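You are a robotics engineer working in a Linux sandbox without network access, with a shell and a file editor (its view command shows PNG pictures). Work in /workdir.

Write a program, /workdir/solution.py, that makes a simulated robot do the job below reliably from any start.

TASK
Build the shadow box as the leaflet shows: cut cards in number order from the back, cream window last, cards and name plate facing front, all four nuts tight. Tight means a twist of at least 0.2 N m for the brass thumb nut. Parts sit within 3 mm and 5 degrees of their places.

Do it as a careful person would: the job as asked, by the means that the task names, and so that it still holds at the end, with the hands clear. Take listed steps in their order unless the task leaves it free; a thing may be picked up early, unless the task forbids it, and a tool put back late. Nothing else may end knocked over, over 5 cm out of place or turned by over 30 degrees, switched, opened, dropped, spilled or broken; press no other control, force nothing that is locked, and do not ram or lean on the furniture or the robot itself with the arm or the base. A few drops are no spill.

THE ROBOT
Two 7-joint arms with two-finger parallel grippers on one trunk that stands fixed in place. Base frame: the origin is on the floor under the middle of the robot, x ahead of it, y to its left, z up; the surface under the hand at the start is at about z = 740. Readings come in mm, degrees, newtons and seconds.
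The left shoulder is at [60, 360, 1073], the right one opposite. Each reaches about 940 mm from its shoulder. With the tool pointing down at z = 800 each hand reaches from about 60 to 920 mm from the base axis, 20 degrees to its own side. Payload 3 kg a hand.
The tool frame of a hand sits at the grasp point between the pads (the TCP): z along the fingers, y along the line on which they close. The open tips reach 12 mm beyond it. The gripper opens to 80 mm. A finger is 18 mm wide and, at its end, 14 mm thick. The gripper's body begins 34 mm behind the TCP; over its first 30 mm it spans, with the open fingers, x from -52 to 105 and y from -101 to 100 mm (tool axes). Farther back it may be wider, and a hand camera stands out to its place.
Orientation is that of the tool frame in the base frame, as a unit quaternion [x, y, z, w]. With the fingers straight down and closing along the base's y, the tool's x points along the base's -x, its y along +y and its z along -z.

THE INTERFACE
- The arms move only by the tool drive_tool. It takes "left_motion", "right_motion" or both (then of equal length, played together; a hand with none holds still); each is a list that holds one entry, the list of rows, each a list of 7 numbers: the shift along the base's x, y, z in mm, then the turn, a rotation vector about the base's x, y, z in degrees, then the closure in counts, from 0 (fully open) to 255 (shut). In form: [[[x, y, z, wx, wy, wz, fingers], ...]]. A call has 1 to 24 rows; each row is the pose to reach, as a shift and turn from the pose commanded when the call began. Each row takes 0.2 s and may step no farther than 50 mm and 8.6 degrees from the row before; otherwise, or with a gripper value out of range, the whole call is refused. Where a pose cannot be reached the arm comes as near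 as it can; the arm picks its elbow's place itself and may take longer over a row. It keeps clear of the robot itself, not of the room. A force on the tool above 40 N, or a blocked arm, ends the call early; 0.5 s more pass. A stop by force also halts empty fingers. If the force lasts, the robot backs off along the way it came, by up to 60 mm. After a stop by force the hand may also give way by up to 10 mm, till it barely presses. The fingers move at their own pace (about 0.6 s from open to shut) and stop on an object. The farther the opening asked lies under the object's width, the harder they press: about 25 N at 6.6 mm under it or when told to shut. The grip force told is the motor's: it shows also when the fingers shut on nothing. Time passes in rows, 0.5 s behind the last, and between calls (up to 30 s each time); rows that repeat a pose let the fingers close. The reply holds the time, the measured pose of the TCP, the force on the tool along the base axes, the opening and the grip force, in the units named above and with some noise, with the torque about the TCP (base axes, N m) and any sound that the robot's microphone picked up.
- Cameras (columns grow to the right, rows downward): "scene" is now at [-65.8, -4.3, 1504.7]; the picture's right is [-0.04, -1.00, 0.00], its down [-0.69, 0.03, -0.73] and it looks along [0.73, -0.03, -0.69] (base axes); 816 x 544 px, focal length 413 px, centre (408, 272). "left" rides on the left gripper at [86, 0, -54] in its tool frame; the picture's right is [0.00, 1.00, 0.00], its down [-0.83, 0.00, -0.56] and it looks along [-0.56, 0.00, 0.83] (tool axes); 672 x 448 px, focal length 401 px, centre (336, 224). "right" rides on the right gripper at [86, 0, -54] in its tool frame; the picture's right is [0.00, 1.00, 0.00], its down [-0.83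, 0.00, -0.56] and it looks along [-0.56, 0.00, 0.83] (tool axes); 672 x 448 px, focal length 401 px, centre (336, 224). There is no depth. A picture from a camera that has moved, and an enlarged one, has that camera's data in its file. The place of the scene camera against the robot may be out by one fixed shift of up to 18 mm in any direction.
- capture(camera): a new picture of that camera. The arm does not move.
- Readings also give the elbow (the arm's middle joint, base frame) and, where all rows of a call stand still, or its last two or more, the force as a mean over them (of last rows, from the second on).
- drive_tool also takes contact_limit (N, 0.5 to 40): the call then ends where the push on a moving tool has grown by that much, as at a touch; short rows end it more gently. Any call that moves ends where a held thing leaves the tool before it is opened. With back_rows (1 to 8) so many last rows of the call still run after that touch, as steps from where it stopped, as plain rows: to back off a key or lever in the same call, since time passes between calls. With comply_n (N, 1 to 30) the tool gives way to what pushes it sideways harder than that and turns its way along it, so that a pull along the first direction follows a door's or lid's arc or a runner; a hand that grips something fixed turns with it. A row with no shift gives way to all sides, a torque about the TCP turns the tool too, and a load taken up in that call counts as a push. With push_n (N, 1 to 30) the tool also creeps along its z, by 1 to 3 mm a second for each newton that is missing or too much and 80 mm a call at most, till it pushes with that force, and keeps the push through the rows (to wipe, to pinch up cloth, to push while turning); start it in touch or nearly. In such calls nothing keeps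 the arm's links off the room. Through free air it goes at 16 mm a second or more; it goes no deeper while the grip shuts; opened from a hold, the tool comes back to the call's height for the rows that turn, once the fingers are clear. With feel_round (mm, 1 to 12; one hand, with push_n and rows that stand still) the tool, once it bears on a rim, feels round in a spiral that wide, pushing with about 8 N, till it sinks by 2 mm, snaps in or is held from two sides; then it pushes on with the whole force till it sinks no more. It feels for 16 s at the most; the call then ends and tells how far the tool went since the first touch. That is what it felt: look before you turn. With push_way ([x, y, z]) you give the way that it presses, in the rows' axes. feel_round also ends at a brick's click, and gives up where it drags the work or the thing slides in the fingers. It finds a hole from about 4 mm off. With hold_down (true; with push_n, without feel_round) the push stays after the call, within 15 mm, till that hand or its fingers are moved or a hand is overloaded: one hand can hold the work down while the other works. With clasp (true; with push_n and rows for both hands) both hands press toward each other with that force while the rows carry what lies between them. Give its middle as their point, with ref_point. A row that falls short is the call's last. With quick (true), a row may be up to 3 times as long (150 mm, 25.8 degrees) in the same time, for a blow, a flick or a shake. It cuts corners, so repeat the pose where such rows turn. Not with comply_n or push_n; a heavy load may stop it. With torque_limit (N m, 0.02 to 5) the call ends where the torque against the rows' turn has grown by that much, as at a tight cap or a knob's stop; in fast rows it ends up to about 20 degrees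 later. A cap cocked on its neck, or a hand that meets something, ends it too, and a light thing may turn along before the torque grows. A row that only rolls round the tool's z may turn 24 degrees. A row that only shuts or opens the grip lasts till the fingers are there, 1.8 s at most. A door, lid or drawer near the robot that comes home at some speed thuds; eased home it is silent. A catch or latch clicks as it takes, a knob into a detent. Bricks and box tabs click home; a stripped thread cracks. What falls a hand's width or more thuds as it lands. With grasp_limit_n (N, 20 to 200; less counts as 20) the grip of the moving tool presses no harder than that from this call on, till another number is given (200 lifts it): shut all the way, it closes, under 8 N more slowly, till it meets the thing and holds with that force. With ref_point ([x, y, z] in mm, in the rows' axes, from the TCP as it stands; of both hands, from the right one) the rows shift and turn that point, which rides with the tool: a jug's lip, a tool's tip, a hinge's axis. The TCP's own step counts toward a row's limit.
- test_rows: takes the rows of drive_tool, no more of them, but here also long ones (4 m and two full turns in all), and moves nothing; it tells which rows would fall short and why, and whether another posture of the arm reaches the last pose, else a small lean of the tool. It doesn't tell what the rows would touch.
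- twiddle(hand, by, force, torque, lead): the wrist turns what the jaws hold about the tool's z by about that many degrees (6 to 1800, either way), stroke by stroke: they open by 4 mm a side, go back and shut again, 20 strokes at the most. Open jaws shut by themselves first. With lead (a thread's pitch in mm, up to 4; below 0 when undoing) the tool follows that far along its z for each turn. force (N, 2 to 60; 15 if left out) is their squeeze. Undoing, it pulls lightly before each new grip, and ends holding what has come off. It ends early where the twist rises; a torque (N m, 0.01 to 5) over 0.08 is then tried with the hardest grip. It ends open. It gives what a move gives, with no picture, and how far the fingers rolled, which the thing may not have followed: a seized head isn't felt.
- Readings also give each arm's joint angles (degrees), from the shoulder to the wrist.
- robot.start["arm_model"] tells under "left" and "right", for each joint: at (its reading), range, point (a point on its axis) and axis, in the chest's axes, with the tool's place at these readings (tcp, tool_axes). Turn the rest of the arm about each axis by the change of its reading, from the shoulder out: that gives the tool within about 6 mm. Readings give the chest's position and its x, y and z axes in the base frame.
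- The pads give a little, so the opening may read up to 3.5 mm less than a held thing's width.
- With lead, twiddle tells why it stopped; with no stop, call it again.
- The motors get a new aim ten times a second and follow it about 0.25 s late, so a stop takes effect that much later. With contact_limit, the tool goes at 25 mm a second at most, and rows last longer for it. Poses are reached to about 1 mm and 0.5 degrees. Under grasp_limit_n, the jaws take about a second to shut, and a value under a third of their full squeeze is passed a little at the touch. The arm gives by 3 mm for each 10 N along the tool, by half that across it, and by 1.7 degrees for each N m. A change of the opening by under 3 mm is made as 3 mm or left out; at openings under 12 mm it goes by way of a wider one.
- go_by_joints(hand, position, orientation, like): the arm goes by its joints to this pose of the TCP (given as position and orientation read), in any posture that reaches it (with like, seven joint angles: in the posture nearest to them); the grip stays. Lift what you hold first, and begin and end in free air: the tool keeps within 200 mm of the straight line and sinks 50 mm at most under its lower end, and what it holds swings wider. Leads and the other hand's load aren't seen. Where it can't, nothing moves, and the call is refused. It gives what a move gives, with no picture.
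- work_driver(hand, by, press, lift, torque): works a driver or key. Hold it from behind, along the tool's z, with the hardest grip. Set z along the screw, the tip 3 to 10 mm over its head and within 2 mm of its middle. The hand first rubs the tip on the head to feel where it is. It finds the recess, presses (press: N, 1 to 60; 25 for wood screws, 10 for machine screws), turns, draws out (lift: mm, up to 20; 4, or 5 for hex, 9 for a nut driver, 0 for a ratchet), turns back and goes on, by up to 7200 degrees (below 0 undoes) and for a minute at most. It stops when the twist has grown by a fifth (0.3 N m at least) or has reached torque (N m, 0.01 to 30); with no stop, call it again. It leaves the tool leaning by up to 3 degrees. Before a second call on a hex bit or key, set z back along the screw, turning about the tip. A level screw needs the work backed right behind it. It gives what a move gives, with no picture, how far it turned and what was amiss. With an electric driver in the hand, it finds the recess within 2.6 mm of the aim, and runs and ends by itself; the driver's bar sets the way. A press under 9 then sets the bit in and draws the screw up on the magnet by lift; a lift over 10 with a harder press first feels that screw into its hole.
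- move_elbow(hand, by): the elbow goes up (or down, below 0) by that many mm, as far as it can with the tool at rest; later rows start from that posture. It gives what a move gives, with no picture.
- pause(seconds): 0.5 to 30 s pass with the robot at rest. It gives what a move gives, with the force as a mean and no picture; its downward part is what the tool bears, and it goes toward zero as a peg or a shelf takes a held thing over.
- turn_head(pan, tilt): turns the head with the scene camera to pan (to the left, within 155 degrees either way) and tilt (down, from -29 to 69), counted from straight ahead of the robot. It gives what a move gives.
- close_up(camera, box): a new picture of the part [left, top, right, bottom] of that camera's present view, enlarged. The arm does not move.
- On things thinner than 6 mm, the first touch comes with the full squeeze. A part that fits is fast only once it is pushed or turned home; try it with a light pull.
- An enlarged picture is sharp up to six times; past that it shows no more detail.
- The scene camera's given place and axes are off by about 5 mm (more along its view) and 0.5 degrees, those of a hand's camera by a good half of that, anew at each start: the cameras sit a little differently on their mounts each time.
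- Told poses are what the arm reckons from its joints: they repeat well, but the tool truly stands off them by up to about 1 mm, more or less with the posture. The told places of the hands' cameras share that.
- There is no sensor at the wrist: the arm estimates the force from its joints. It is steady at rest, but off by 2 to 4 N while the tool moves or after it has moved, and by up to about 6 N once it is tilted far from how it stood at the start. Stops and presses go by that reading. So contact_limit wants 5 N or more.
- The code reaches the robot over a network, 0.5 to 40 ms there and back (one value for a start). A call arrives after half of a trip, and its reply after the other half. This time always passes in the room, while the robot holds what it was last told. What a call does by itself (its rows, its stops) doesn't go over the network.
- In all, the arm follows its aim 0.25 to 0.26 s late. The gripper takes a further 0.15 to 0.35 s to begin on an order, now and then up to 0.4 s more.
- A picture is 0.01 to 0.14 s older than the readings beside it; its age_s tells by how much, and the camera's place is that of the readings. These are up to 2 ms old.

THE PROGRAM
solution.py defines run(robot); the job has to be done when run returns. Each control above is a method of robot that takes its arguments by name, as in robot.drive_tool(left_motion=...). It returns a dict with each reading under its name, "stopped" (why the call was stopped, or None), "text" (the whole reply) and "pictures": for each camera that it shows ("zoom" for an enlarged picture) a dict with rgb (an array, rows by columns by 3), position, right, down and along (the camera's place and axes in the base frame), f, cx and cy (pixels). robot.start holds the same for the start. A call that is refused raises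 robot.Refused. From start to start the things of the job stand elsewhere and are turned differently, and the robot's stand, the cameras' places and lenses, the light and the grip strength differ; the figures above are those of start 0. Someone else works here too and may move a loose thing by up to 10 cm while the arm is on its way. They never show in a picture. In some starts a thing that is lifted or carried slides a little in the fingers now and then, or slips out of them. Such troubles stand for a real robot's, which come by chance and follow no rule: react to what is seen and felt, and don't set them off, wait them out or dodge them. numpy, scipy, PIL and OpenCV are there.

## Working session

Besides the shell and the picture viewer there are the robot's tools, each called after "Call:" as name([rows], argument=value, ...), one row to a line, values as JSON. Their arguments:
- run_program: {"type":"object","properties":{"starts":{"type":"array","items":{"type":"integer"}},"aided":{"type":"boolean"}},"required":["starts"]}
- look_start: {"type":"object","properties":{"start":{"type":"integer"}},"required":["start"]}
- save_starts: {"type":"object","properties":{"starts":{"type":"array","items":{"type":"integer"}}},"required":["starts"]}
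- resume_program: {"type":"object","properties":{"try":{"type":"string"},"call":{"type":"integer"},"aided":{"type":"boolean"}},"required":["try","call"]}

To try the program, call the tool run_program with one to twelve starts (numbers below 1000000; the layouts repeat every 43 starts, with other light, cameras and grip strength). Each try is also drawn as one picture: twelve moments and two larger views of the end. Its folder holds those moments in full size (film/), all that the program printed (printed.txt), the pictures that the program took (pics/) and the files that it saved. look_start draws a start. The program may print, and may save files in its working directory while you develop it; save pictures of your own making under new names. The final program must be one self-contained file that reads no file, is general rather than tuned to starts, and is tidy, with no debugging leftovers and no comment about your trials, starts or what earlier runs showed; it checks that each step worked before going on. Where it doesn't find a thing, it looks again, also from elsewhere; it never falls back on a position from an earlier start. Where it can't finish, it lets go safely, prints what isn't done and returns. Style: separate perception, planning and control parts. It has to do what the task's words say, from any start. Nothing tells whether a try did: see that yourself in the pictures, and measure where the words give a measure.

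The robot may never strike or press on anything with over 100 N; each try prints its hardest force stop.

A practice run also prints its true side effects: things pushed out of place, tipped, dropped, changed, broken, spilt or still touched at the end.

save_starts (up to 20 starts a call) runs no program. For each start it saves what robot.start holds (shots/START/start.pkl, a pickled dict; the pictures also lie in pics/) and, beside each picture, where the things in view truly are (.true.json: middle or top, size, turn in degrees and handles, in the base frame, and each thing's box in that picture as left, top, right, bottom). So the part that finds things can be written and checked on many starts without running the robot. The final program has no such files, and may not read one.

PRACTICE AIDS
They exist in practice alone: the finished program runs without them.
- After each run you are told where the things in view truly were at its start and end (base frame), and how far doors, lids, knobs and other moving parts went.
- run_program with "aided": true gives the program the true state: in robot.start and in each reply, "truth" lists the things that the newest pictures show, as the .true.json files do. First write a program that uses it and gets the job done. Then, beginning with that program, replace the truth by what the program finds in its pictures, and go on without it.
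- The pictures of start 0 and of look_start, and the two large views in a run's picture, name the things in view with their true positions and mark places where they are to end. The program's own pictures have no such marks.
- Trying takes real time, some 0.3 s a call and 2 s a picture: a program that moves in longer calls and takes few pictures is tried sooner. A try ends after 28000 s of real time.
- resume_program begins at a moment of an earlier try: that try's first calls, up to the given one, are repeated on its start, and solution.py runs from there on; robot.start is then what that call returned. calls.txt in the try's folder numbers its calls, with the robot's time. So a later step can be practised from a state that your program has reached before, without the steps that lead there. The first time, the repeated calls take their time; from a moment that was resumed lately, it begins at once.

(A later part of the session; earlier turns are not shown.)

```bash
cd /workdir; cat src/50_bench.py
```

```text
# ======================================================================================
# Perception, part 3: the cameras, and what is known about the bench
# ======================================================================================

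# How far a thing may be from where it is expected: x, y, z, roll, pitch, yaw.
ON_TABLE = (3.0, 3.0, 0.1, 0.02, 0.02, 2.0)
ANYWHERE = (30.0, 30.0, 0.05, 0.02, 0.02, 3.0)
SEATED = (0.6, 0.6, 0.4, 0.25, 0.25, 0.4)
LEANING = (0.3, 0.6, 0.1, 0.04, 2.0, 0.1)
ON_PEG = (1.2, 1.2, 0.5, 0.2, 0.2, 0.01)
JUST_PLACED = (0.6, 0.6, 1.5, 0.4, 0.4, 0.4)
ROUGHLY = (3.0, 3.0, 3.0, 2.0, 2.0, 2.0)

SEEN, WELL_SEEN, CLEARLY_SEEN = 0.5, 0.65, 0.92


def on_table(pose):
    return twist(pose[0, 3], pose[1, 3], TABLE_Z, yaw=heading(pose))


class Thing(Body):
    """A body in a holder (the table, a fixture or a hand), within `play` of its `seat` there."""

    def __init__(self, name, shape, holder, seat, play):
        super().__init__(shape, None)
        self.name = name
        self.store = holder, seat, play
        self.lost = False
        self.put(holder, seat, play)

    def put(self, holder, seat, play):
        self.holder, self.seat, self.play = holder, seat, play
        self.relative = seat
        self.predict()

    def predict(self):
        self.expect(self.holder.pose @ self.seat, self.play)
        self.pose = self.holder.pose @ self.relative

    def lose(self, near):
        """Notes that the thing has left its holder, somewhere near that pose."""
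        self.lost = True
        self.put(TABLE, inv(TABLE.pose) @ near, self.play)

    def keep(self):
        """Takes the present pose as the newest measurement."""
        if self.play is ON_TABLE:
            self.put(TABLE, inv(TABLE.pose) @ on_table(self.pose), self.play)
        self.relative = inv(self.holder.pose) @ self.pose


class Cameras:
    """Takes pictures, and holds each camera's correction to its told pose."""

    def __init__(self, arms):
        self.arms = arms
        self.mounts = {hand.name: Body(None, np.eye(4), (4, 4, 4, 0.4, 0.4, 0.4))
                       for hand in arms.hands}
        self.mounts["scene"] = Body(None, np.eye(4), (15, 15, 15, 0.6, 0.6, 0.6))
        self.wide = None
        self.on_hand = {}

    def _view(self, picture, camera):
        return View(picture, self.mounts[camera], (0.4, 0.4, 0.4, 0.04, 0.04, 0.04),
                    [block for hand in self.arms.hands for block in hand.blocks()])

    def _capture(self, camera):
        return self._view(self.arms.call("capture", camera=camera)["pictures"][camera], camera)

    def overview(self, pan, tilt):
        self.arms.call("turn_head", pan=pan, tilt=tilt)
        self.arms.call("pause", seconds=0.5)
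        self.wide = self._capture("scene")
        return self.wide

    def capture(self, hand):
        """A hand camera's picture, with the camera's place reckoned from that of the fingers."""
        view = self._capture(hand.name)
        on_hand = self.on_hand.setdefault(hand, inv(hand.pose) @ view.told)
        view.told[:3, 3] += hand.pose[:3, 3] - (view.told @ inv(on_hand))[:3, 3]
        return view

    def sight_pads(self, hand, views):
        """Pairs the views, set in the tool frame, with the open pads, and lines the camera up."""
        pads = Body(pads_shape(), np.eye(4))
        views = [copy.copy(view) for view in views]
        for view in views:
            view.told, view.sway, view.blocks = self.on_hand[hand], Body(None, np.eye(4)), []
        seen = Body(pads.shape, pads.pose)
        snap(views, seen, (9, 7, 9, 0, 0, 0), 0.8)
        view.mount.pose = inv(view.told) @ inv(seen.pose) @ view.pose
        return [(view, pads) for view in views]

    def zoom(self, points, margin=4.0):
        """The head camera's picture of just these points."""
        size = np.array(self.wide.image.shape[1::-1], float)
        pixels = self.wide.project(points)
        low, high = pixels.min(axis=0) - margin, pixels.max(axis=0) + margin
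        extent = size * np.clip(((high - low) / size).max(), 1 / 6, 1)
        corner = np.clip((low + high - extent) / 2, 0, size - extent)
        box = [int(round(value)) for value in (*corner, *(corner + extent))]
        reply = self.arms.call("close_up", camera="scene", box=box)
        return self._view(reply["pictures"]["zoom"], "scene")


class Bench:
    """The three fixtures and the parts, each with its holder."""

    def __init__(self):
        self.base = Thing("base", base_shape(), TABLE, np.eye(4), ON_TABLE)
        self.rack = Thing("rack", rack_shape(), TABLE, np.eye(4), ON_TABLE)
        self.tray = Thing("tray", tray_shape(), TABLE, np.eye(4), ON_TABLE)
        self.fixtures = [self.base, self.rack, self.tray]
        self.sides = [Thing("left side", side_shape(), self.rack, RACK_SIDE, SEATED),
                      Thing("right side", side_shape(), self.tray, TRAY_SIDE, SEATED)]
        self.cards = [Thing(name, card_shape(tab), self.rack, slot, LEANING)
                      for (name, tab, _), slot in zip(CARDS, RACK_SLOTS)]
        self.name_plate = Thing("name plate", name_shape(), self.tray, TRAY_NAME, LEANING)
        self.top_plate = Thing("top plate", plate_shape(), self.tray, TRAY_PLATE, SEATED)
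        self.nuts = [Thing(f"nut {i + 1}", nut_shape(), self.tray, seat, ON_PEG)
                     for i, seat in enumerate(TRAY_NUTS)]
        self.parts = self.sides + self.cards + [self.name_plate, self.top_plate] + self.nuts
        self.things = self.fixtures + self.parts

    def predict(self):
        for thing in self.things:
            thing.predict()

    def place(self, fixture, pose):
        fixture.put(TABLE, inv(TABLE.pose) @ pose, ON_TABLE)
        self.predict()

    def load(self, fixture):
        return [part for part in self.parts if part.holder is fixture]

    def others(self, part):
        return [thing for thing in self.things if thing is not part]

    def assembly(self, fixture, leaning=True):
        """A fixture with its load as one body, and all the other things."""
        shape = Shape().include(fixture.shape, np.eye(4))
        load = [part for part in self.load(fixture) if leaning or part.play != LEANING]
        for part in load:
            shape.include(part.shape, part.relative)
        others = [thing for thing in self.things if thing is not fixture and thing not in load]
        return Body(shape, fixture.pose, ON_TABLE), others

    def outline(self, *things):
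        return np.vstack([apply(thing.pose, thing.shape.points) for thing in things])

    def track(self, fixture, views, reach=9.0, turn=3.0):
        """Looks for a fixture within `reach` mm and `turn` degrees; gives how well it fits."""
        self.predict()
        body, others = self.assembly(fixture, leaning=False)
        reaches = (2, 1.2, 0.7, 0.5)
        share, = fit(views, [body], others, (), reaches)
        if share < CLEARLY_SEEN:
            moved = Body(body.shape, fixture.pose)
            for step in (6.0, 1.5):
                if reach > 2 * step:
                    snap(views, moved, (reach, reach, 0, 0, 0, turn), step, others)
                    reach, turn = 1.5 * step, 0.5 * step
            if fit(views, [moved.expect(moved.pose, ON_TABLE)], others, (), reaches)[0] > share:
                body = moved
        share, = fit(views, [body], others, [view.sway for view in views], reaches[1:])
        if share >= SEEN:
            self.place(fixture, on_table(body.pose))
        return share

    def measure(self, things, views, mounts=(), known=()):
        """Refines the things' poses together; gives how well each one fits."""
        self.predict()
        unknowns = [view.sway for view in views] + list(mounts)
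        for _ in range(3):
            shares = fit(views, things, self.things, unknowns, known=known)
            moved = [self._second_look(thing, views, share) for thing, share in zip(things, shares)
                     if share < CLEARLY_SEEN and thing in self.parts]
            if not any(moved):
                break
        for thing, share in zip(things, shares):
            if share >= SEEN:
                thing.keep()
        self.predict()
        return shares

    def _second_look(self, part, views, share):
        """Searches all of a part's play for a clearly better pose; tells if it found one."""
        other, scene = Body(part.shape, part.expected), self.others(part)
        snap(views, other, [3 * play if play >= 1 else 0 for play in part.play], 1.0, scene)
        better, = fit(views, [other.expect(other.pose, part.play)], scene, (), (1.5, 0.9, 0.6, 0.5))
        if better > share + 0.04:
            part.pose = other.pose
        return part.pose is other.pose

    def search(self, part, views, spot, seat, entry):
        """Looks for a part where it was kept, on its way into its seat, and loose round a spot.

        Gives how well it fits in the best of these places.
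        """
        if part in self.cards:
            return self.search_card(part, views, spot)
        part.put(*part.store)
        best = self.measure([part] + self.fixtures, views)[0]
        body = Body(part.shape, self.base.pose @ seat @ twist(z=entry / 2))
        snap(views, body, (1, 1, entry / 2, 0, 0, 0), 1.0, self.others(part))
        body.expect(body.pose, ROUGHLY)
        best = self._adopt(part, views, body, self.base, JUST_PLACED, best)
        return best if best >= CLEARLY_SEEN else self.search_loose(part, views, spot, best)

    def search_card(self, card, views, spot):
        """Looks for a card that stands in the box or near a spot; gives how well it fits."""
        self.measure(self.fixtures + self.load(self.rack), views)
        _, _, paint = CARDS[self.cards.index(card)]
        finder = CardFinder(views, card.shape, paint, self.others(card))
        pose, merit = finder.find(spot, self.base.pose)
        if merit < 55:
            return 0.0
        in_box = np.all(np.abs(apply(inv(self.base.pose), pose[:3, 3])[:2]) < (65, 10))
        holder, play = (self.base, JUST_PLACED) if in_box else (self.rack, LEANING)
        best = 0.0
        for height in (0, 4.5, 9, -4.5):
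            body = Body(card.shape, pose @ twist(z=height))
            snap(views, body, (7.5, 4.5, 0, 1.2, 4.5, 0), 1.5, self.others(card))
            best = self._adopt(card, views, body.expect(body.pose, ROUGHLY), holder, play, best)
        return best

    def search_loose(self, part, views, spot, best):
        """Looks round a spot for a place where the part fits better than `best`; gives its fit."""
        for body in self._guesses(part, views, spot):
            apart = min(gap(body.pose, other.pose)[0] for other in self.parts if other is not part)
            if apart > 15 and tilt(body.pose) < 30:
                best = self._adopt(part, views, body, TABLE, part.store[2], best)
        return best

    def _guesses(self, part, views, spot):
        """Rough poses for a side that still stands, a plate with its knob up, or a nut."""
        others = self.others(part)
        taken = [nut.pose[:3, 3] for nut in self.nuts if nut is not part]
        if part in self.sides:
            middle = find_wall(views, IVORY, spot, others, (75, 12, SIDE_HEIGHT / 2))
            for yaw in (0, 180):
                body = Body(part.shape, middle @ twist(yaw=yaw) @ twist(0, -SIDE_MIDDLE, -62))
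                snap(views, body, (6, 6, 12, 3.5, 3.5, 3.5), 3.0, others)
                yield body.expect(body.pose, ROUGHLY)
        elif part is self.top_plate:
            knob = Body(knob_shape(), twist(*spot[:2], TABLE_Z + 20))
            snap(views, knob, (130, 130, 18, 0, 0, 0), 2.0, (), taken)
            body = Body(part.shape, knob.pose)
            snap(views, body, (5, 5, 5, 15, 15, 45), 5.0, others)
            snap(views, body, (4, 4, 4, 2, 2, 2), 2.0, others)
            yield body.expect(body.pose, ROUGHLY)
        elif part in self.nuts:
            for level in (TRAY_NUTS[0][2, 3], MAT_TOP, BOX_NUTS[0][2, 3]):
                body = Body(part.shape, twist(*spot[:2], TABLE_Z + level))
                snap(views, body, (150, 150, 0, 0, 0, 0), 1.5, (), taken)
                yield body.expect(body.pose, ON_PEG)

    def _adopt(self, part, views, body, holder, play, best):
        """Refines a rough pose, and puts the part there if it fits clearly better than `best`."""
        share, = fit(views, [body], self.others(part))
        if share < max(WELL_SEEN, best + 0.04):
            return best
        part.put(holder, inv(holder.pose) @ body.pose, play)
        return share

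    def discover(self, cameras, wide):
        """Finds the fixtures and sorts out the cards, in the head camera's own frame.

        Gives an enlarged view of each fixture, or None if one of them is not found.
        """
        table = TableMap(wide)
        self.place(self.tray, table.find("tray", range(-40, 41, 4)))
        self.place(self.base, table.find("base", range(-90, 90, 4)))
        self.place(self.rack, table.find("rack", range(-40, 41, 4)))
        views = [cameras.zoom(self.outline(fixture, *self.load(fixture)), 10)
                 for fixture in self.fixtures]
        rough = (4, 4, 15, 0.5, 0.5, 2)
        for fixture, view in zip(self.fixtures, views):
            starts = [fixture.pose]
            if fixture is self.base:
                starts.append(fixture.pose @ twist(-16, yaw=180))
            found = []
            for start in starts:
                self.place(fixture, start)
                body, others = self.assembly(fixture)
                snap([view], body, (21, 21, 18, 0, 0, 6), 3.0, others)
                body.expect(body.pose, rough)
                share, = fit([view], [body], others, reaches=(4, 2.5, 1.5, 0.8))
                found.append((share, body.pose))
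            share, pose = max(found, key=lambda entry: entry[0])
            if share < SEEN:
                return None
            self.place(fixture, pose)
        slots = identify_cards(views[1:], self.rack, table.balance)
        for card, slot in zip(self.cards, slots):
            card.store = self.rack, RACK_SLOTS[slot], LEANING
            card.put(*card.store)
        return views

    def calibrate(self, head_views, hand_views, pads):
        """Fits the cameras' mounts and the fixtures together; gives the worst view's fit."""
        bodies = [self.assembly(fixture)[0] for fixture in self.fixtures]
        for body in bodies:
            body.expected, body.slack = on_table(body.pose), np.array(ANYWHERE)
        fit(head_views, bodies, (), [head_views[0].mount])
        layout = Shape()
        for body in bodies:
            layout.include(body.shape, inv(bodies[0].pose) @ body.pose)
        for view in hand_views:
            seen = Body(layout, bodies[0].pose)
            snap([view], seen, (39, 39, 6, 0, 0, 0), 3.0)
            seen.expect(seen.pose, (3, 3, 3, 0.6, 0.6, 0.6))
            fit([view], [seen], reaches=(3, 2, 1.2, 0.8))
            view.sway.pose = inv(view.told) @ bodies[0].pose @ inv(seen.pose) @ view.told
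        views = head_views + hand_views
        mounts = list({id(view.mount): view.mount for view in views}.values())
        fit(views, bodies, (), mounts + [view.sway for view in hand_views],
            (2, 1.5, 1, 0.7, 0.5), pads)
        for fixture, body in zip(self.fixtures, bodies):
            self.place(fixture, on_table(body.pose))
        self.measure(self.things, views, mounts, pads)
        return min(matched_share([Outline(view, thing, self.things).search(1.0)
                                  for thing in self.things]) for view in views)
```

```bash
cd /workdir; cat src/00_head.py src/10_geometry.py src/20_parts.py
```

```text
"""Builds the paper-cut shadow box with two arms."""

import copy
import functools
import itertools
import math
from dataclasses import dataclass

import cv2
import numpy as np
from numpy.linalg import inv, norm
from scipy.ndimage import gaussian_filter1d, map_coordinates
from scipy.optimize import linear_sum_assignment
from scipy.spatial.transform import Rotation

# ======================================================================================
# Geometry: poses are 4 x 4 matrices, lengths are mm and angles are degrees
# ======================================================================================


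def twist(x=0.0, y=0.0, z=0.0, roll=0.0, pitch=0.0, yaw=0.0):
    """The pose made of a shift and a rotation vector."""
    pose = np.eye(4)
    pose[:3, :3] = Rotation.from_rotvec([roll, pitch, yaw], degrees=True).as_matrix()
    pose[:3, 3] = x, y, z
    return pose


def untwist(pose):
    """The shift and the rotation vector of a pose."""
    return np.r_[pose[:3, 3], Rotation.from_matrix(pose[:3, :3]).as_rotvec(degrees=True)]


def apply(pose, points):
    return np.asarray(points, float) @ pose[:3, :3].T + pose[:3, 3]


def shifted(pose, x=0.0, y=0.0, z=0.0):
    """The pose moved along the robot's axes."""
    return twist(x, y, z) @ pose


def raised(pose, height):
    """The pose lifted to at least that height."""
    return shifted(pose, z=max(0.0, height - pose[2, 3]))


def heading(pose):
    return math.degrees(math.atan2(pose[1, 0], pose[0, 0]))


def upright(pose):
    """The pose with its place and heading, but without its tilt."""
    return twist(*pose[:3, 3], yaw=heading(pose))


def gap(a, b):
    """Distance and angle between two poses."""
    step = untwist(inv(a) @ b)
    return norm(step[:3]), norm(step[3:])


def tilt(pose):
    return math.degrees(math.acos(np.clip(pose[2, 2], -1, 1)))


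def between(a, b, step=None, count=None):
    """Poses on the straight way from `a` to `b`, `step` mm apart; a degree counts as 6 mm."""
    distance, angle = gap(a, b)
    count = count or max(1, math.ceil(max(distance, 6 * angle) / step))
    whole = untwist(inv(a) @ b)
    return [a @ twist(*whole * (i + 1) / count) for i in range(count)]


def unit(vectors):
    return vectors / np.maximum(norm(vectors, axis=-1, keepdims=True), 1e-9)


class Shape:
    """Sample points on the edges of a thing, and the solid blocks that hide what is behind."""

    def __init__(self, spacing=3.0):
        self.spacing = spacing
        self.points = np.zeros((0, 3))
        self.tangents = np.zeros((0, 3))
        self.bulges = np.zeros(0)
        self.faces = np.zeros((0, 2, 3))
        self.blocks = []

    def _add(self, points, tangents, bulge=0.0, faces=0.0):
        self.points = np.vstack([self.points, points])
        self.tangents = np.vstack([self.tangents, np.broadcast_to(tangents, points.shape)])
        self.bulges = np.r_[self.bulges, np.broadcast_to(bulge, len(points))]
        self.faces = np.vstack([self.faces, np.broadcast_to(faces, (len(points), 2, 3))])
        return self

    def line(self, a, b, bulge=0.0, faces=0.0):
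        a, b = np.array(a, float), np.array(b, float)
        count = max(1, round(norm(b - a) / self.spacing))
        along = (np.arange(count) + 0.5) / count
        return self._add(a + along[:, None] * (b - a), unit(b - a), bulge, faces)

    def rim(self, a, b, outward, thickness):
        """A stretch of a thin sheet's rim in the y-z plane; it shows only as an outline."""
        for side in (-1, 1):
            x = side * thickness / 2
            self.line((x, *a), (x, *b), faces=[(side, 0, 0), (0, *outward)])
        return self

    def path(self, *corners):
        for a, b in zip(corners, corners[1:]):
            self.line(a, b)
        return self

    def rectangle(self, xs, ys, z):
        (x0, x1), (y0, y1) = xs, ys
        return self.path((x0, y0, z), (x1, y0, z), (x1, y1, z), (x0, y1, z), (x0, y0, z))

    def ring(self, x, y, z, radius, count=16, underside=False):
        """A level circle; the rim of an underside shows only as an outline."""
        angle = np.arange(count) * 2 * np.pi / count
        cos, sin, zero = np.cos(angle), np.sin(angle), np.zeros(count)
        outward, down = np.c_[cos, sin, zero], np.c_[zero, zero, zero - 1]
        return self._add(outward * radius + (x, y, z), np.c_[-sin, cos, zero],
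                         faces=np.stack([outward, down], axis=1) * underside)

    def post(self, x, y, zs, radius):
        """The two outlines of an upright cylinder, which depend on the point of view."""
        for bulge in (radius, -radius):
            self.line((x, y, zs[0]), (x, y, zs[1]), bulge)
        return self

    def solid(self, xs, ys, zs):
        self.blocks.append((np.eye(4), np.array([xs, ys, zs], float).T))
        return self

    def slab(self, xs, ys, zs):
        """A solid block with its top and upright edges."""
        for x, y in itertools.product(xs, ys):
            self.line((x, y, zs[0]), (x, y, zs[1]))
        return self.rectangle(xs, ys, zs[1]).solid(xs, ys, zs)

    def include(self, other, pose):
        self.blocks += [(pose @ frame, bounds) for frame, bounds in other.blocks]
        turn = pose[:3, :3].T
        return self._add(apply(pose, other.points), other.tangents @ turn, other.bulges,
                         other.faces @ turn)


class Body:
    """A pose being estimated: `expected` is the guess and `slack` its spread in six axes."""

    def __init__(self, shape, pose, slack=None):
        self.shape = shape
        self.pose = self.expected = pose
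        self.slack = None if slack is None else np.array(slack, float)

    def expect(self, pose, slack):
        self.pose = self.expected = pose
        self.slack = np.array(slack, float)
        return self

    def blocks(self):
        return [(self.pose @ frame, bounds) for frame, bounds in self.shape.blocks]


# ======================================================================================
# The kit: each shape has x to the back, y to the left and its origin at the bottom
# ======================================================================================

TABLE_Z = 740.0
TABLE = Body(Shape(), twist(z=TABLE_Z))
MAT_TOP = 2.1

RODS = [(62.0, 87.0), (62.0, -87.0), (-62.0, 87.0), (-62.0, -87.0)]
BASE_TOP = 22.0
ROD_TOP = 149.0
SIDE_HEIGHT = 112.0
SIDE_MIDDLE = -3.0
GROOVES = [55.0 - 11.0 * k for k in range(11)]
CARD_THICKNESS = 1.5
CARD_FACES = (-CARD_THICKNESS / 2, CARD_THICKNESS / 2)
CARD_EDGE = 77.0
CARD_SHOULDER = 98.5
CARD_HEIGHT = 110.6
NAME_HEIGHT = 22.0
PLATE_THICKNESS = 5.0
KNOB_TOP = 28.3
NUT_HEIGHT = 12.0
NUT_RADIUS = 12.9
RACK_TOP = 26.0
POCKET = twist(-1.5, -115.0, 12.0)

# The cards from the back: name, place of the numbered tab, and colour.
CARDS = [("blue card 1", 52, (80, 116, 148)), ("yellow card 2", 0, (150, 120, 30)),
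         ("purple card 3", -52, (115, 96, 150)), ("teal card 4", 26, (45, 97, 94)),
         ("beige card 5", -26, (165, 150, 120)), ("brown card 6", 52, (85, 59, 43)),
         ("red card 7", 0, (158, 55, 52)), ("white card 8", -52, (190, 188, 182)),
         ("pink card 9", 26, (172, 100, 121)), ("green card 10", -26, (72, 130, 62)),
         ("cream window", None, (190, 182, 165))]
CARD_NAMES = [name for name, _, _ in CARDS]

# Where the parts are kept in the rack and in the tray.
RACK_SLOTS = [twist(-119.9 + 23.63 * i, 0.0, 12.0, pitch=1.8) for i in range(len(CARDS))]
RACK_SIDE = POCKET @ twist(y=-SIDE_MIDDLE)
TRAY_SIDE = twist(-48.0, -134.0, 18.0, yaw=180)
TRAY_PLATE = twist(z=30.0)
TRAY_NAME = twist(-153.5, 0.0, 18.3)
TRAY_NUTS = [twist(-103.8, y, 18.3) for y in (66.0, 20.0, -26.0, -72.0)]

# Where they go on the base.
BOX_SIDES = [twist(0.0, 87.0, BASE_TOP), twist(0.0, -87.0, BASE_TOP, yaw=180)]
BOX_CARDS = [twist(x, 0.0, BASE_TOP) for x in GROOVES]
BOX_NAME = twist(-84.0, 0.0, 14.7)
BOX_PLATE = twist(z=BASE_TOP + SIDE_HEIGHT)
BOX_NUTS = [twist(x, y, BASE_TOP + SIDE_HEIGHT + PLATE_THICKNESS) for x, y in RODS]


def pads_shape():
    """The black pads of the fully open fingers, in the tool frame."""
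    shape = Shape(0.8)
    for side in (1, -1):
        shape.path((9, side * 40.3, 9.3), (9, side * 49.3, 9.3), (9, side * 49.5, -4.9),
                   (-4, side * 49, -5))
    return shape


def gripper_shape(opening):
    """Boxes round the fingers, palm, wrist and camera, in the tool frame."""
    shape = Shape().solid((-28, 28), (-104, 104), (-105, -34))
    shape.solid((-50, 50), (-50, 50), (-280, -100)).solid((25, 110), (-20, 20), (-100, -30))
    for ys in ((opening / 2, opening / 2 + 18), (-opening / 2 - 18, -opening / 2)):
        shape.solid((-10, 10), ys, (-40, 12))
    return shape


def board_shape(xs, ys, top):
    return Shape(5).slab(xs, ys, (MAT_TOP, top)).rectangle(xs, ys, MAT_TOP)


def base_shape():
    shape = board_shape((-96, 80), (-103, 103), BASE_TOP)
    for x, y in RODS:
        shape.post(x, y, (BASE_TOP + 2, ROD_TOP - 1), 3).ring(x, y, ROD_TOP, 2, 8)
    return shape.include(Shape(3).rectangle((-87, -81), (-37, 37), BASE_TOP), np.eye(4))


def side_shape():
    top = SIDE_HEIGHT
    shape = Shape(3).solid((-75, 75), (-9, 9), (0, top)).solid((-75, 75), (-15, 0), (0, top - 8))
    shape.path((-59, -15, top), (-75, -15, top), (-75, 9, top), (75, 9, top), (75, -15, top),
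               (59, -15, top))
    shape.path((-75, -15, 0), (-75, 9, 0), (75, 9, 0), (75, -15, 0))
    for x, y in itertools.product((-75, 75), (-15, 9)):
        shape.line((x, y, 0), (x, y, top))
    for x in (-62, 62):
        shape.ring(x, 0, top, 3.5)
    for x in GROOVES:
        shape.path((x - 4, -15, top), (x - 4, -9, top), (x + 4, -9, top), (x + 4, -15, top))
    return shape


def crest_shape(tab):
    """The top edge of a card, with its tab."""
    shape, low, high = Shape(2), CARD_SHOULDER, CARD_HEIGHT
    if tab is None:
        return shape.rim((-CARD_EDGE, high), (CARD_EDGE, high), (0, 1), CARD_THICKNESS)
    shape.rim((tab - 8, high), (tab + 8, high), (0, 1), CARD_THICKNESS)
    for side in (-1, 1):
        y = tab + 11 * side
        shape.rim((y, low), (side * CARD_EDGE, low), (0, 1), CARD_THICKNESS)
        shape.rim((y, low + 1), (y, high - 2), (side, 0), CARD_THICKNESS)
    return shape.solid(CARD_FACES, (tab - 11, tab + 11), (low - 1, high))


def card_shape(tab):
    shape = crest_shape(tab)
    height = CARD_HEIGHT if tab is None else CARD_SHOULDER
    for side in (-1, 1):
        shape.rim((side * CARD_EDGE, 0), (side * CARD_EDGE, height), (side, 0), CARD_THICKNESS)
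    shape.rim((-CARD_EDGE, 0), (CARD_EDGE, 0), (0, -1), CARD_THICKNESS)
    return shape.solid(CARD_FACES, (-CARD_EDGE, CARD_EDGE), (0, height))


def name_shape():
    xs, top = (-1.6, 1.6), NAME_HEIGHT
    shape = Shape(2).solid(xs, (-35, 35), (0, top)).rectangle(xs, (-35, 35), top)
    for x in xs:
        shape.path((x, -35, top), (x, -35, 2), (x, -33, 0), (x, 33, 0), (x, 35, 2), (x, 35, top))
    return shape


def knob_shape():
    shape = Shape(6).ring(0, 0, KNOB_TOP, 9, 32).ring(0, 0, KNOB_TOP - 2, 11, 32)
    shape.post(0, 0, (16, 26), 11)
    return shape.solid((-7.5, 7.5), (-7.5, 7.5), (PLATE_THICKNESS, KNOB_TOP))


def plate_shape():
    shape = knob_shape()
    for z in (0, PLATE_THICKNESS):
        shape.rectangle((-75, 75), (-96, 96), z)
    for x, y in RODS:
        shape.ring(x, y, PLATE_THICKNESS, 3.5, 12)
    return shape


def nut_shape():
    shape = Shape(1.5).ring(0, 0, NUT_HEIGHT, 12.2, 32).ring(0, 0, NUT_HEIGHT, 3.3, 12)
    shape.ring(0, 0, 3.7, NUT_RADIUS, 32, underside=True).post(0, 0, (4, 11), NUT_RADIUS)
    return shape.solid((-8, 8), (-8, 8), (3, NUT_HEIGHT))


def rack_shape():
    shape = board_shape((-133, 130), (-137, 93.5), RACK_TOP)
    slots = Shape(12)
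    for slot, wall in itertools.product(RACK_SLOTS, (-1.2, 1.2)):
        slots.line((slot[0, 3] + wall, -75, RACK_TOP), (slot[0, 3] + wall, 75, RACK_TOP))
    return shape.include(slots, np.eye(4)).rectangle((-77.4, 74.5), (-127.5, -102), RACK_TOP)


def tray_shape():
    shape = board_shape((-180, 84), (-153, 109), 18)
    for y in (-50, 50):
        shape.rectangle((-70, 70), (y - 4.8, y + 4.8), 30)
    for x, y in [seat[:2, 3] for seat in TRAY_NUTS] + [(-62, 87)]:
        shape.post(x, y, (19, 27), 2)
    shape.slab((-160, -146), (-41, 41), (18, 26))
    return shape.solid((-129, 33), (-149, -113), (18, 30))
```

```bash
cd /workdir; cat harness.py e12.py e10.py e7.py full.py; cat ed.py
```

```text
# ---- development harness ----
import pickle, time, os, sys, json, traceback
np.set_printoptions(suppress=True, linewidth=200, precision=2)
def support(views, body, scene=(), tolerance=0.5):
    """The share of a body's visible samples on edges of the pictures, as it stands."""
    outlines = [Outline(view, body, scene).search(2 * tolerance) for view in views]
    return matched_share(outlines)


class Proxy:
    def __init__(s, robot, count=0):
        s.r=robot; s.start=robot.start; s.Refused=robot.Refused; s.count=count; s.last=robot.start; s.verbose=False
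    drop=None
    def dropping(s,k):
        """practice only: lets go of the held thing after s.drop[1] mm of carrying"""
        hand,left,width=s.drop; key=hand+'_motion'
        if key not in k or k[key][0][0][6]!=255: return None
        rows=[list(x) for x in k[key][0]]; at=np.zeros(3)
        for i,row in enumerate(rows):
            left-=norm(row[:3]-at); at=np.array(row[:3])
            if left<=0: break
        else: s.drop=hand,left,width; return None
        s.drop=None; rows=rows[:i+3]
        for row in rows[max(0,i-1):]: row[6]=max(0,int(255*(1-(width+9)/80)))
        s.r.drive_tool(**{key:[rows]}); r=s.r.drive_tool(**{key:[[[0,0,0,0,0,0,255]]]}); s.count+=1
        r=dict(r); r['stopped']='the held thing left the tool (practice)'; return r
    def __getattr__(s, name):
        def call(**k):
            r=s.dropping(k) if name=='drive_tool' and s.drop else None
            if r is None: r=getattr(s.r,name)(**k)
            s.count+=1
            if 'left_position' in r: s.last=r
            for h in ('left','right'):
                q=r.get(h+'_joint angles')
                if q and name in('drive_tool','move_elbow') and (h+'_motion' in k or k.get('hand')==h) and (name=='move_elbow' or q[6]>110 or q[6]<-200 or q[5]<12 or abs(q[4])>150): log('POSTURE',name,h,q,r[h+'_elbow'],r[h+'_position'])
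            if r.get('stopped'): log('STOPPED',name,r['stopped'][:110],r.get('left_position'),r.get('right_position'))
            extra=[l for l in r['text'].split('\n') if not any(w in l for w in ('_position','orientation','_ft_','moment','gripper','chest','head pan','mean force','joint','elbow','time:'))]
            if name not in('capture','close_up') and (extra and (s.verbose or any(w in r['text'].lower() for w in ('sound','thud','reach','click','crack')) or name!='drive_tool')): log(name,extra)
            return r
        return call
P=None; VIEWS=[0]
def log(*a): print(f"[{P.count} t={P.last['time']:.0f}]" if P else '',*a,flush=True)
def draw(view,bodies,scene=(),k=1.0):
    im=cv2.resize(view.image.astype(np.uint8)[:,:,::-1].copy(),None,fx=k,fy=k,interpolation=cv2.INTER_CUBIC)
    for b in bodies:
        o=Outline(view,b,list(bodies)+list(scene)).search(1.0)
        for p,m in zip(o.pixels,o.matched()):
            cv2.circle(im,tuple((((p+.5)*k-.5)*16).astype(int)),14,(0,255,0) if m else (0,0,255),-1,cv2.LINE_AA,4)
    return im
def wrap_all():
    os.makedirs('v',exist_ok=True); os.makedirs('o',exist_ok=True)
    _v=Cameras._view
    def view(self,picture,camera):
        v=_v(self,picture,camera); v.tag=f'{P.count:04d}_{camera}'
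        pickle.dump(dict(picture={k:(x if k!='rgb' else cv2.imencode('.png',x)[1]) for k,x in picture.items()},camera=camera,blocks=v.blocks,state=state(B)),open(f'v/{v.tag}.pkl','wb'))
        return v
    Cameras._view=view
    _t=Bench.track
    def track(self,fixture,views,*a):
        before=fixture.pose; t=time.time(); r=_t(self,fixture,views,*a)
        log('track',fixture.name,a,[v.tag for v in views],round(r,2),untwist(fixture.pose)[[0,1,5]],'moved',untwist(inv(before)@fixture.pose)[[0,1,5]],f'{time.time()-t:.1f}s')
        if r<0.7:
            b,o=self.assembly(fixture)
            for v in views: cv2.imwrite(f'o/{v.tag}_t.jpg',draw(v,[b],o))
        return r
    Bench.track=track
    _m=Bench.measure
    def measure(self,things,views,*a,**k):
        self.predict(); before=[t.pose for t in things]; r=_m(self,things,views,*a,**k)
        log('measure',[v.tag for v in views],'sway',*[untwist(v.sway.pose)[:3] for v in views[:2]])
        for t,b,x in zip(things,before,r): print('      ',t.name,round(x,2),untwist(inv(b)@t.pose))
        for v in views: cv2.imwrite(f'o/{v.tag}_m.jpg',draw(v,things,self.things))
        return r
    Bench.measure=measure
    _c=Bench.calibrate
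    def calibrate(self,a,b,c):
        t=time.time(); r=_c(self,a,b,c); print('      pads',[round(support([v],x),2) for v,x in c],'sways',*[untwist(v.sway.pose)[:3] for v in b]); log('calibrate',r,f'{time.time()-t:.1f}s')
        for c,m in B.cameras.mounts.items(): print('      ',c,untwist(m.pose))
        for f in self.fixtures: print('      ',f.name,untwist(f.pose))
        print('      ',[c.name.split()[0] for c in sorted(self.cards,key=lambda c:c.seat[0,3])])
        return r
    Bench.calibrate=calibrate
    def logged(cls,name,show):
        f=getattr(cls,name)
        def g(self,*a,**k):
            r=f(self,*a,**k); log(name,show(self,r,*a,**k)); return r
        setattr(cls,name,g)
    logged(Arms,'feel',lambda s,r,h,p,f:f'limit {f} left {r:.1f} force {h.force} at {h.pose[:3,3]}')
    logged(Bench,'_adopt',lambda s,r,n,v,body,h,play,best:f'{n.name} {getattr(h,"name","table")} {untwist(body.pose)} support {support(v,body,s.others(n)):.2f} best {best:.2f} -> {r:.2f}')
    logged(Arms,'feel_round',lambda s,r,h:f'force {h.force} at {h.pose[:3,3]}')
    logged(Arms,'twiddle',lambda s,r,h,*a:f'{a} {r} force {h.force} at {h.pose[:3,3]} roll {h.roll}')
    logged(Arms,'cinch',lambda s,r,h,*a:f'at {h.pose[:3,3]} roll {h.roll}')
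    _g=Arms.grip
    def grip(self,o):
        _g(self,o)
        if min(o.values())==0: log('grip',[(h.opening,P.last[h.name+'_gripper_force']) for h in o])
    Arms.grip=grip
    _p=Builder.persist
    def persist(self,action,*a):
        name=action.__name__+''.join(f'{self.steps.index(x)}' for x in a); log('=====',name,*[x.part.name for x in a])
        _p(self,action,*a); mark(name)
    Builder.persist=persist
    _b=Builder.back_off
    def back_off(self):
        log('SETBACK',sys.exc_info()[1]); 
        if B.cameras.wide is not None: B.cameras._capture('scene')
        _b(self)
    Builder.back_off=back_off
Step.__eq__=object.__eq__
def state(b):
    return dict(stores={t.name:t.store[1] for t in b.bench.things},lost={t.name:t.lost for t in b.bench.things},shand=[s.hand.name for s in b.steps],
        things={t.name:(getattr(t.holder,'name','table'),t.seat,t.play,t.relative) for t in b.bench.things},mounts={c:m.pose for c,m in b.cameras.mounts.items()},
        hands={h.name:(h.aim,h.closure,h.pose,h.opening) for h in b.arms.hands},count=P.count,on_hand={h.name:p for h,p in b.cameras.on_hand.items()},
        wide=None if b.cameras.wide is None else (b.cameras.wide.told,b.cameras.wide.focal,b.cameras.wide.centre),
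        extra={k:v for k,v in vars(b).items() if k not in('arms','cameras','bench','steps') and isinstance(v,(int,float,bool,np.ndarray,type(None)))})
def restore(b,s):
    names={t.name:t for t in b.bench.things}; names.update({h.name:h for h in b.arms.hands}); names['table']=TABLE
    for h in b.arms.hands: h.aim,h.closure,h.pose,h.opening=s['hands'][h.name]
    for t in b.bench.things: h,seat,play,*rel=s['things'][t.name]; t.put(names[h],seat,play); t.relative=(rel+[seat])[0]; t.predict()
    for c,m in b.cameras.mounts.items(): m.pose=s['mounts'][c]
    b.cameras.on_hand.update({names[h]:p for h,p in s.get('on_hand',{}).items()})
    if s['wide']:
        w=View(dict(rgb=np.zeros((544,816,3)),f=1,cx=0,cy=0,right=[1,0,0],down=[0,1,0],along=[0,0,1],position=[0,0,0]),b.cameras.mounts['scene'],None,[])
        w.told,w.focal,w.centre=s['wide']; b.cameras.wide=w
    vars(b).update(s['extra'])
    for f in b.bench.fixtures: f.play=ON_TABLE
    if 'stores' in s:
        for t in b.bench.things: t.store=t.store[0],s['stores'][t.name],t.store[2]; t.lost=s['lost'][t.name]
        for st,h in zip(b.steps,s['shand']): st.hand=names[h]
def mark(name):
    pickle.dump(state(B),open(f'mark_{name}.pkl','wb')); log('MARK',name)
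def begin(robot,resume=None):
    global P,B
    P=Proxy(robot); B=Builder(P); wrap_all()
    if resume:
        s=pickle.load(open('/workdir/runs/'+resume,'rb')); P.count=s['count']; restore(B,s)
    return B
def truth(*words):
    r=P.capture(camera='scene')
    for t in r.get('truth',[]):
        if any(w in t['name'] for w in words): print('   truth',t['name'],t['centre'],t['yaw'],t['tilt'],t.get('foot_top_z'))

def plan_drops(shares):
    """shares: {step number: share of the carry after which the part is let go}"""
    _l=Builder.lift
    def lift(self,step,grasp):
        i=self.steps.index(step)
        if i in shares:
            level,_,gate=step.pick_poses(step.part.pose,grasp); end=step.place_poses(self.bench.base.pose,grasp)[1]
            total=gap(level,gate)[0]+gap(gate,end)[0]; d=max(30,shares.pop(i)*total)
            P.drop=step.hand.name,d,step.width; log('will drop',step.part.name,'after',round(d),'of',round(total))
        return _l(self,step,grasp)
    Builder.lift=lift
def seeded(robot): return np.random.default_rng(int(abs(robot.start['right_position'][0]*1000+robot.start['pictures']['scene']['f']*7777))%100000)
ATTEMPTS=4
def drop_cards(b,rng,first,low=15,high=200,share=1.0):
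    out=[]; plan={}
    _l=Builder.lift
    def lift(self,step,grasp):
        i=self.steps.index(step)
        if i in plan:
            d=plan.pop(i); P.drop=step.hand.name,d,step.width; log('will drop',step.part.name,'after',round(d))
        return _l(self,step,grasp)
    Builder.lift=lift
    _s=Builder.search
    def search(self,step):
        word=step.part.name.split()[0]
        t=[t for t in P.capture(camera='scene').get('truth',[]) if word in t['name']]
        t=(t[0]['centre'],t[0]['yaw'],t[0]['tilt']) if t else None
        mark(f'lost{self.steps.index(step)}_{P.count}')
        try: _s(self,step)
        finally:
            p=step.part
            out.append(f'   {P.count} {word} truth {t} found {None if p.lost else (apply(p.pose,(0,0,55.3)).round(),round(heading(p.pose)),round(tilt(p.pose)),getattr(p.holder,"name","table"))}'); log('RESULT',out[-1])
    Builder.search=search
    for i in range(first,13):
        step=b.steps[i]; d=None
        if not step.part.lost and rng.random()<share: plan[i]=d=rng.uniform(low,high)
        try: b.persist(b.install,step); out.append(f'{step.part.name} drop {d and round(d)} ok')
        except Setback as s:
            out.append(f'{step.part.name} drop {d and round(d)} FAILED {s}'); mark(f'fail{i}'); b.back_off(); b.put_back(step); b.park(*b.arms.hands)
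            b.cameras.zoom(b.bench.outline(b.bench.rack),30)
            if sum('FAILED' in x for x in out)>=3: break
        P.drop=None
    print(*out,sep='\n')
def run(robot):
    b=begin(robot)
    try:
        b.persist(b.survey); b.persist(b.bring_base)
        for s in b.steps[:2]: b.persist(b.install,s)
        drop_cards(b,seeded(robot),2,15,190,0.8)
    except Exception: traceback.print_exc(file=sys.stdout)
ATTEMPTS=4
def drop_cards(b,rng,first,low=15,high=200,share=1.0):
    out=[]; plan={}
    _l=Builder.lift
    def lift(self,step,grasp):
        i=self.steps.index(step)
        if i in plan:
            d=plan.pop(i); P.drop=step.hand.name,d,step.width; log('will drop',step.part.name,'after',round(d))
        return _l(self,step,grasp)
    Builder.lift=lift
    _s=Builder.search
    def search(self,step):
        word=step.part.name.split()[0]
        t=[t for t in P.capture(camera='scene').get('truth',[]) if word in t['name']]
        t=(t[0]['centre'],t[0]['yaw'],t[0]['tilt']) if t else None
        mark(f'lost{self.steps.index(step)}_{P.count}')
        try: _s(self,step)
        finally:
            p=step.part
            out.append(f'   {P.count} {word} truth {t} found {None if p.lost else (apply(p.pose,(0,0,55.3)).round(),round(heading(p.pose)),round(tilt(p.pose)),getattr(p.holder,"name","table"))}'); log('RESULT',out[-1])
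    Builder.search=search
    for i in range(first,13):
        step=b.steps[i]; d=None
        if not step.part.lost and rng.random()<share: plan[i]=d=rng.uniform(low,high)
        try: b.persist(b.install,step); out.append(f'{step.part.name} drop {d and round(d)} ok')
        except Setback as s:
            out.append(f'{step.part.name} drop {d and round(d)} FAILED {s}'); mark(f'fail{i}'); b.back_off(); b.put_back(step); b.park(*b.arms.hands)
            b.cameras.zoom(b.bench.outline(b.bench.rack),30)
            if sum('FAILED' in x for x in out)>=3: break
        P.drop=None
    print(*out,sep='\n')
def run(robot):
    b=begin(robot,'053_start100/mark_slip.pkl'); b.back_off()
    try: drop_cards(b,np.random.default_rng(1),4)
    except Exception: traceback.print_exc(file=sys.stdout)
def quick_screw(self,step):
    self.arms.twiddle(step.hand,150,step.opening); step.tolerance=7.0
    step.part.predict(); step.seat=shifted(step.seat,z=5.3)
Builder.screw_down=quick_screw
ATTEMPTS=3
def run(robot):
    b=begin(robot); rng=seeded(robot)
    order=[0,1,14,15]
    plan_drops({i:rng.uniform(0.15,0.95) for i in order})
    out=[]; whole=True
    try:
        b.persist(b.survey); b.persist(b.bring_base)
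        for i in order:
            step=b.steps[i]
            def fetch(step):
                if step.part.lost: b.search(step)
                if step.part.holder is not step.hand: b.lift(step,b.reach_for(step))
                b.aim(step); b.put_back(step)
            try:
                b.persist(b.install if whole or i<2 else fetch,step); out.append(f'{i} ok')
            except Setback as s:
                out.append(f'{i} FAILED {s}'); whole=False; mark(f'fail{i}'); b.back_off(); b.put_back(step); b.park(*b.arms.hands); P.capture(camera='scene')
            P.drop=None
    except Exception: traceback.print_exc(file=sys.stdout)
    print(*out,sep='\n')
QUICK=False
def run(robot):
    b=begin(robot)
    try: b.build(); log('BUILT')
    except Setback as s:
        log('GAVE UP',s); P.capture(camera='scene')
        try: b.give_up()
        except Exception: traceback.print_exc(file=sys.stdout)
    except Exception: traceback.print_exc(file=sys.stdout)
def sub(f,a,b,n=1):
    f='/workdir/'+f; s=open(f).read(); assert s.count(a)>=1,(f,a); assert n==0 or s.count(a)==1,('many',f,a); open(f,'w').write(s.replace(a,b))
```

```bash
cd /workdir/runs; ls -d 05*; grep -n -B14 -A6 "fell short" 056_start35/printed.txt | cut -c1-220 | head -120
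```

```text
050_start201229
050_start40
050_start41
050_start42
050_start594419
050_start769762
051_start130
051_start151
052_start0
052_start130
052_start151
052_start165
053_start100
053_start130
053_start46
053_start769762
054_start100
055_start16
055_start27
055_start3
055_start35
056_start16
056_start27
056_start3
056_start35
224-       pink card 9 0.71 [-0.3   0.11  0.11  0.   -5.15  0.11]
225-       green card 10 0.93 [ 0.3   0.08  0.05 -0.06  0.84  0.02]
226-       cream window 0.97 [ 0.33  0.24  0.36 -0.   -0.29 -0.01]
227-[208 t=321] _adopt teal card 4 rack [784.18 168.2  765.96   0.28 -17.18   0.07] support 0.91 best 0.00 -> 0.92
228-[208 t=321] _adopt teal card 4 rack [783.53 168.27 770.07   0.39 -17.95   0.13] support 0.69 best 0.92 -> 0.92
229-[208 t=321] _adopt teal card 4 rack [783.04 168.68 774.59   1.37 -19.57   0.01] support 0.56 best 0.92 -> 0.92
230-[208 t=321] _adopt teal card 4 rack [785.04 168.17 763.61   0.32 -17.68   0.13] support 0.71 best 0.92 -> 0.92
231-[208 t=321] RESULT    208 teal truth ([768.0, 168.0, 819.0], -90.0, 17) found (array([768., 168., 819.]), 0, 17, 'rack')
232-[211 t=337] track rack () ['0210_scene', '0211_left'] 0.87 [666.96 137.51  -0.02] moved [0.49 0.14 0.03] 0.2s
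233-[211 t=337] measure ['0210_scene', '0211_left'] sway [-0.11  0.25  0.03] [ 0.18 -0.19  0.63]
234-       teal card 4 0.95 [ 0.32  0.18  0.24  0.   -0.01  0.03]
235-       rack 0.9 [-0.02 -0.06  0.    0.    0.   -0.03]
236-       pink card 9 0.94 [-0.08 -0.03 -0.03 -0.03 -0.01 -0.19]
237-[213 t=340] feel limit 8 left 0.6 force [-0.1 -1.7  1.2] at [753.4 193.6 874.7]
238:Trying again: the left hand fell short.
239:[214 t=341] SETBACK the left hand fell short
240-[222 t=347] track rack () ['0221_scene', '0222_left'] 0.82 [666.7  137.42  -0.03] moved [-0.23 -0.03  0.02] 0.3s
241-[222 t=347] measure ['0221_scene', '0222_left'] sway [-0.16  0.26  0.13] [0.56 0.08 0.46]
242-       teal card 4 0.49 [ 0.4  -0.09 -0.12 -0.   -0.   -0.01]
243-       rack 0.87 [ 0.41 -0.06  0.    0.    0.   -0.01]
244-       pink card 9 0.8 [ 0.23 -0.09  0.06  0.02  0.07 -0.  ]
245-Trying again: the teal card 4 is not in its place.
--
441-       rack 0.92 [ 0.39  0.39  0.    0.    0.   -0.03]
442-       tray 0.87 [-0.16  0.6   0.    0.    0.    0.34]
443-       green card 10 0.9 [ 0.35  0.27 -0.39  0.   -0.32 -0.16]
444-       cream window 0.76 [ 0.78  0.26  0.35  0.01 -1.02 -0.11]
445-[430 t=667] _adopt pink card 9 rack [760.95 176.95 766.81   0.61 -43.55  -0.95] support 0.91 best 0.00 -> 0.91
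446-[430 t=667] _adopt pink card 9 rack [758.11 176.87 770.87   0.48 -44.08  -0.95] support 0.56 best 0.91 -> 0.91
447-[430 t=667] _adopt pink card 9 rack [753.62 177.1  774.65   0.91 -43.82  -0.85] support 0.72 best 0.91 -> 0.91
448-[430 t=667] _adopt pink card 9 rack [761.05 176.92 766.11   0.52 -42.68  -0.95] support 0.89 best 0.91 -> 0.91
449-[430 t=667] RESULT    430 pink truth ([723.0, 176.0, 807.0], -91.0, 43) found (array([723., 177., 807.]), -1, 44, 'rack')
450-[433 t=681] track rack () ['0432_scene', '0433_left'] 0.86 [665.95 137.66   0.07] moved [-0.39  0.    0.01] 0.2s
451-[433 t=681] measure ['0432_scene', '0433_left'] sway [ 0.17  0.34 -0.53] [-0.41 -0.05 -0.  ]
452-       pink card 9 0.97 [-0.23  0.17 -0.15 -0.04  0.27  0.11]
453-       rack 0.91 [-0.   -0.15  0.    0.    0.    0.01]
454-       cream window 0.99 [-0.5  -0.2  -0.01  0.02  0.28 -0.09]
455:Trying again: the left hand fell short.
456:[434 t=683] SETBACK the left hand fell short
457-[440 t=688] track rack () ['0439_scene', '0440_left'] 0.91 [666.82 137.72   0.08] moved [0.88 0.21 0.  ] 0.2s
458-[440 t=688] measure ['0439_scene', '0440_left'] sway [ 0.03  0.23 -0.28] [ 0.08 -0.03  0.04]
459-       pink card 9 0.95 [-0.11 -0.21  0.06  0.01 -0.    0.01]
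460-       rack 0.9 [-0.1  -0.22  0.    0.    0.   -0.01]
461-       cream window 0.99 [-0.01 -0.19 -0.02  0.   -0.07 -0.01]
462:Trying again: the left hand fell short.
463:[441 t=690] SETBACK the left hand fell short
464-[447 t=694] track rack () ['0446_scene', '0447_left'] 0.86 [665.96 137.72   0.06] moved [-0.77  0.22 -0.01] 0.2s
465-[447 t=694] measure ['0446_scene', '0447_left'] sway [ 0.11  0.29 -0.55] [-0.46 -0.06  0.09]
466-       pink card 9 0.97 [-0.01 -0.18 -0.01  0.    0.06  0.01]
467-       rack 0.93 [-0.01 -0.19  0.    0.    0.    0.  ]
468-       cream window 1.0 [-0.1  -0.22  0.02  0.    0.1   0.  ]
469-[448 t=696] MARK fail10
470:[448 t=696] SETBACK the left hand fell short
471-[453 t=702] ===== install11 green card 10
472-[456 t=706] track rack () ['0455_scene', '0456_left'] 0.84 [668.27 137.37   0.08] moved [ 2.32 -0.17  0.01] 0.2s
473-[456 t=706] measure ['0455_scene', '0456_left'] sway [-0.27  0.07 -0.02] [-0.68  0.18  0.3 ]
474-       green card 10 0.8 [ 0.66  0.1   0.36  0.02 -1.58  0.1 ]
475-       rack 0.85 [-0.43 -0.05  0.    0.    0.    0.01]
476-[458 t=710] feel limit 8 left 0.4 force [0.9 0.2 1.9] at [598.8 111.5 864.8]
--
516-blue card 1 drop None ok
517-   137 yellow truth ([586.0, 164.0, 819.0], -90.0, 17) found (array([587., 164., 819.]), 0, 17, 'rack')
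518-yellow card 2 drop 129 ok
519-purple card 3 drop None ok
520-   208 teal truth ([768.0, 168.0, 819.0], -90.0, 17) found (array([768., 168., 819.]), 0, 17, 'rack')
521-   238 teal truth ([758.0, 167.0, 821.0], -90.0, 3) found (array([758., 168., 821.]), 0, 3, 'rack')
522-teal card 4 drop 114 ok
523-beige card 5 drop None ok
524-   309 brown truth ([697.0, 169.0, 818.0], -90.0, 16) found (array([697., 169., 817.]), 0, 16, 'rack')
525-brown card 6 drop 158 ok
526-red card 7 drop None ok
527-   380 white truth ([641.0, 140.0, 814.0], -90.0, 6) found (array([641., 140., 818.]), 0, 6, 'rack')
528-white card 8 drop 48 ok
529-   430 pink truth ([723.0, 176.0, 807.0], -91.0, 43) found (array([723., 177., 807.]), -1, 44, 'rack')
530:pink card 9 drop 154 FAILED the left hand fell short
531-green card 10 drop None ok
532-cream window drop None ok
```

```bash
cd /workdir/runs; sed -n 205,218p 056_start35/calls.txt | cut -c1-400; ls 056_start35 | head -50
```

```text
205 313.7 s drive_tool
206 313.7 s capture
207 319.1 s drive_tool
208 321.1 s go_by_joints
209 336.6 s drive_tool
210 336.6 s close_up
211 336.6 s capture
212 338.1 s drive_tool
213 339.6 s drive_tool
214 340.7 s drive_tool
215 340.7 s capture
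216 342.3 s drive_tool
217 343.0 s drive_tool
218 344.3 s drive_tool
calls.txt
film
film.png
mark_bring_base.pkl
mark_fail10.pkl
mark_install0.pkl
mark_install1.pkl
mark_install11.pkl
mark_install12.pkl
mark_install2.pkl
mark_install3.pkl
mark_install4.pkl
mark_install5.pkl
mark_install6.pkl
mark_install7.pkl
mark_install8.pkl
mark_install9.pkl
mark_lost10_418.pkl
mark_lost3_126.pkl
mark_lost5_196.pkl
mark_lost5_226.pkl
mark_lost7_297.pkl
mark_lost9_368.pkl
mark_survey.pkl
o
pics
printed.txt
solution.py
v
```

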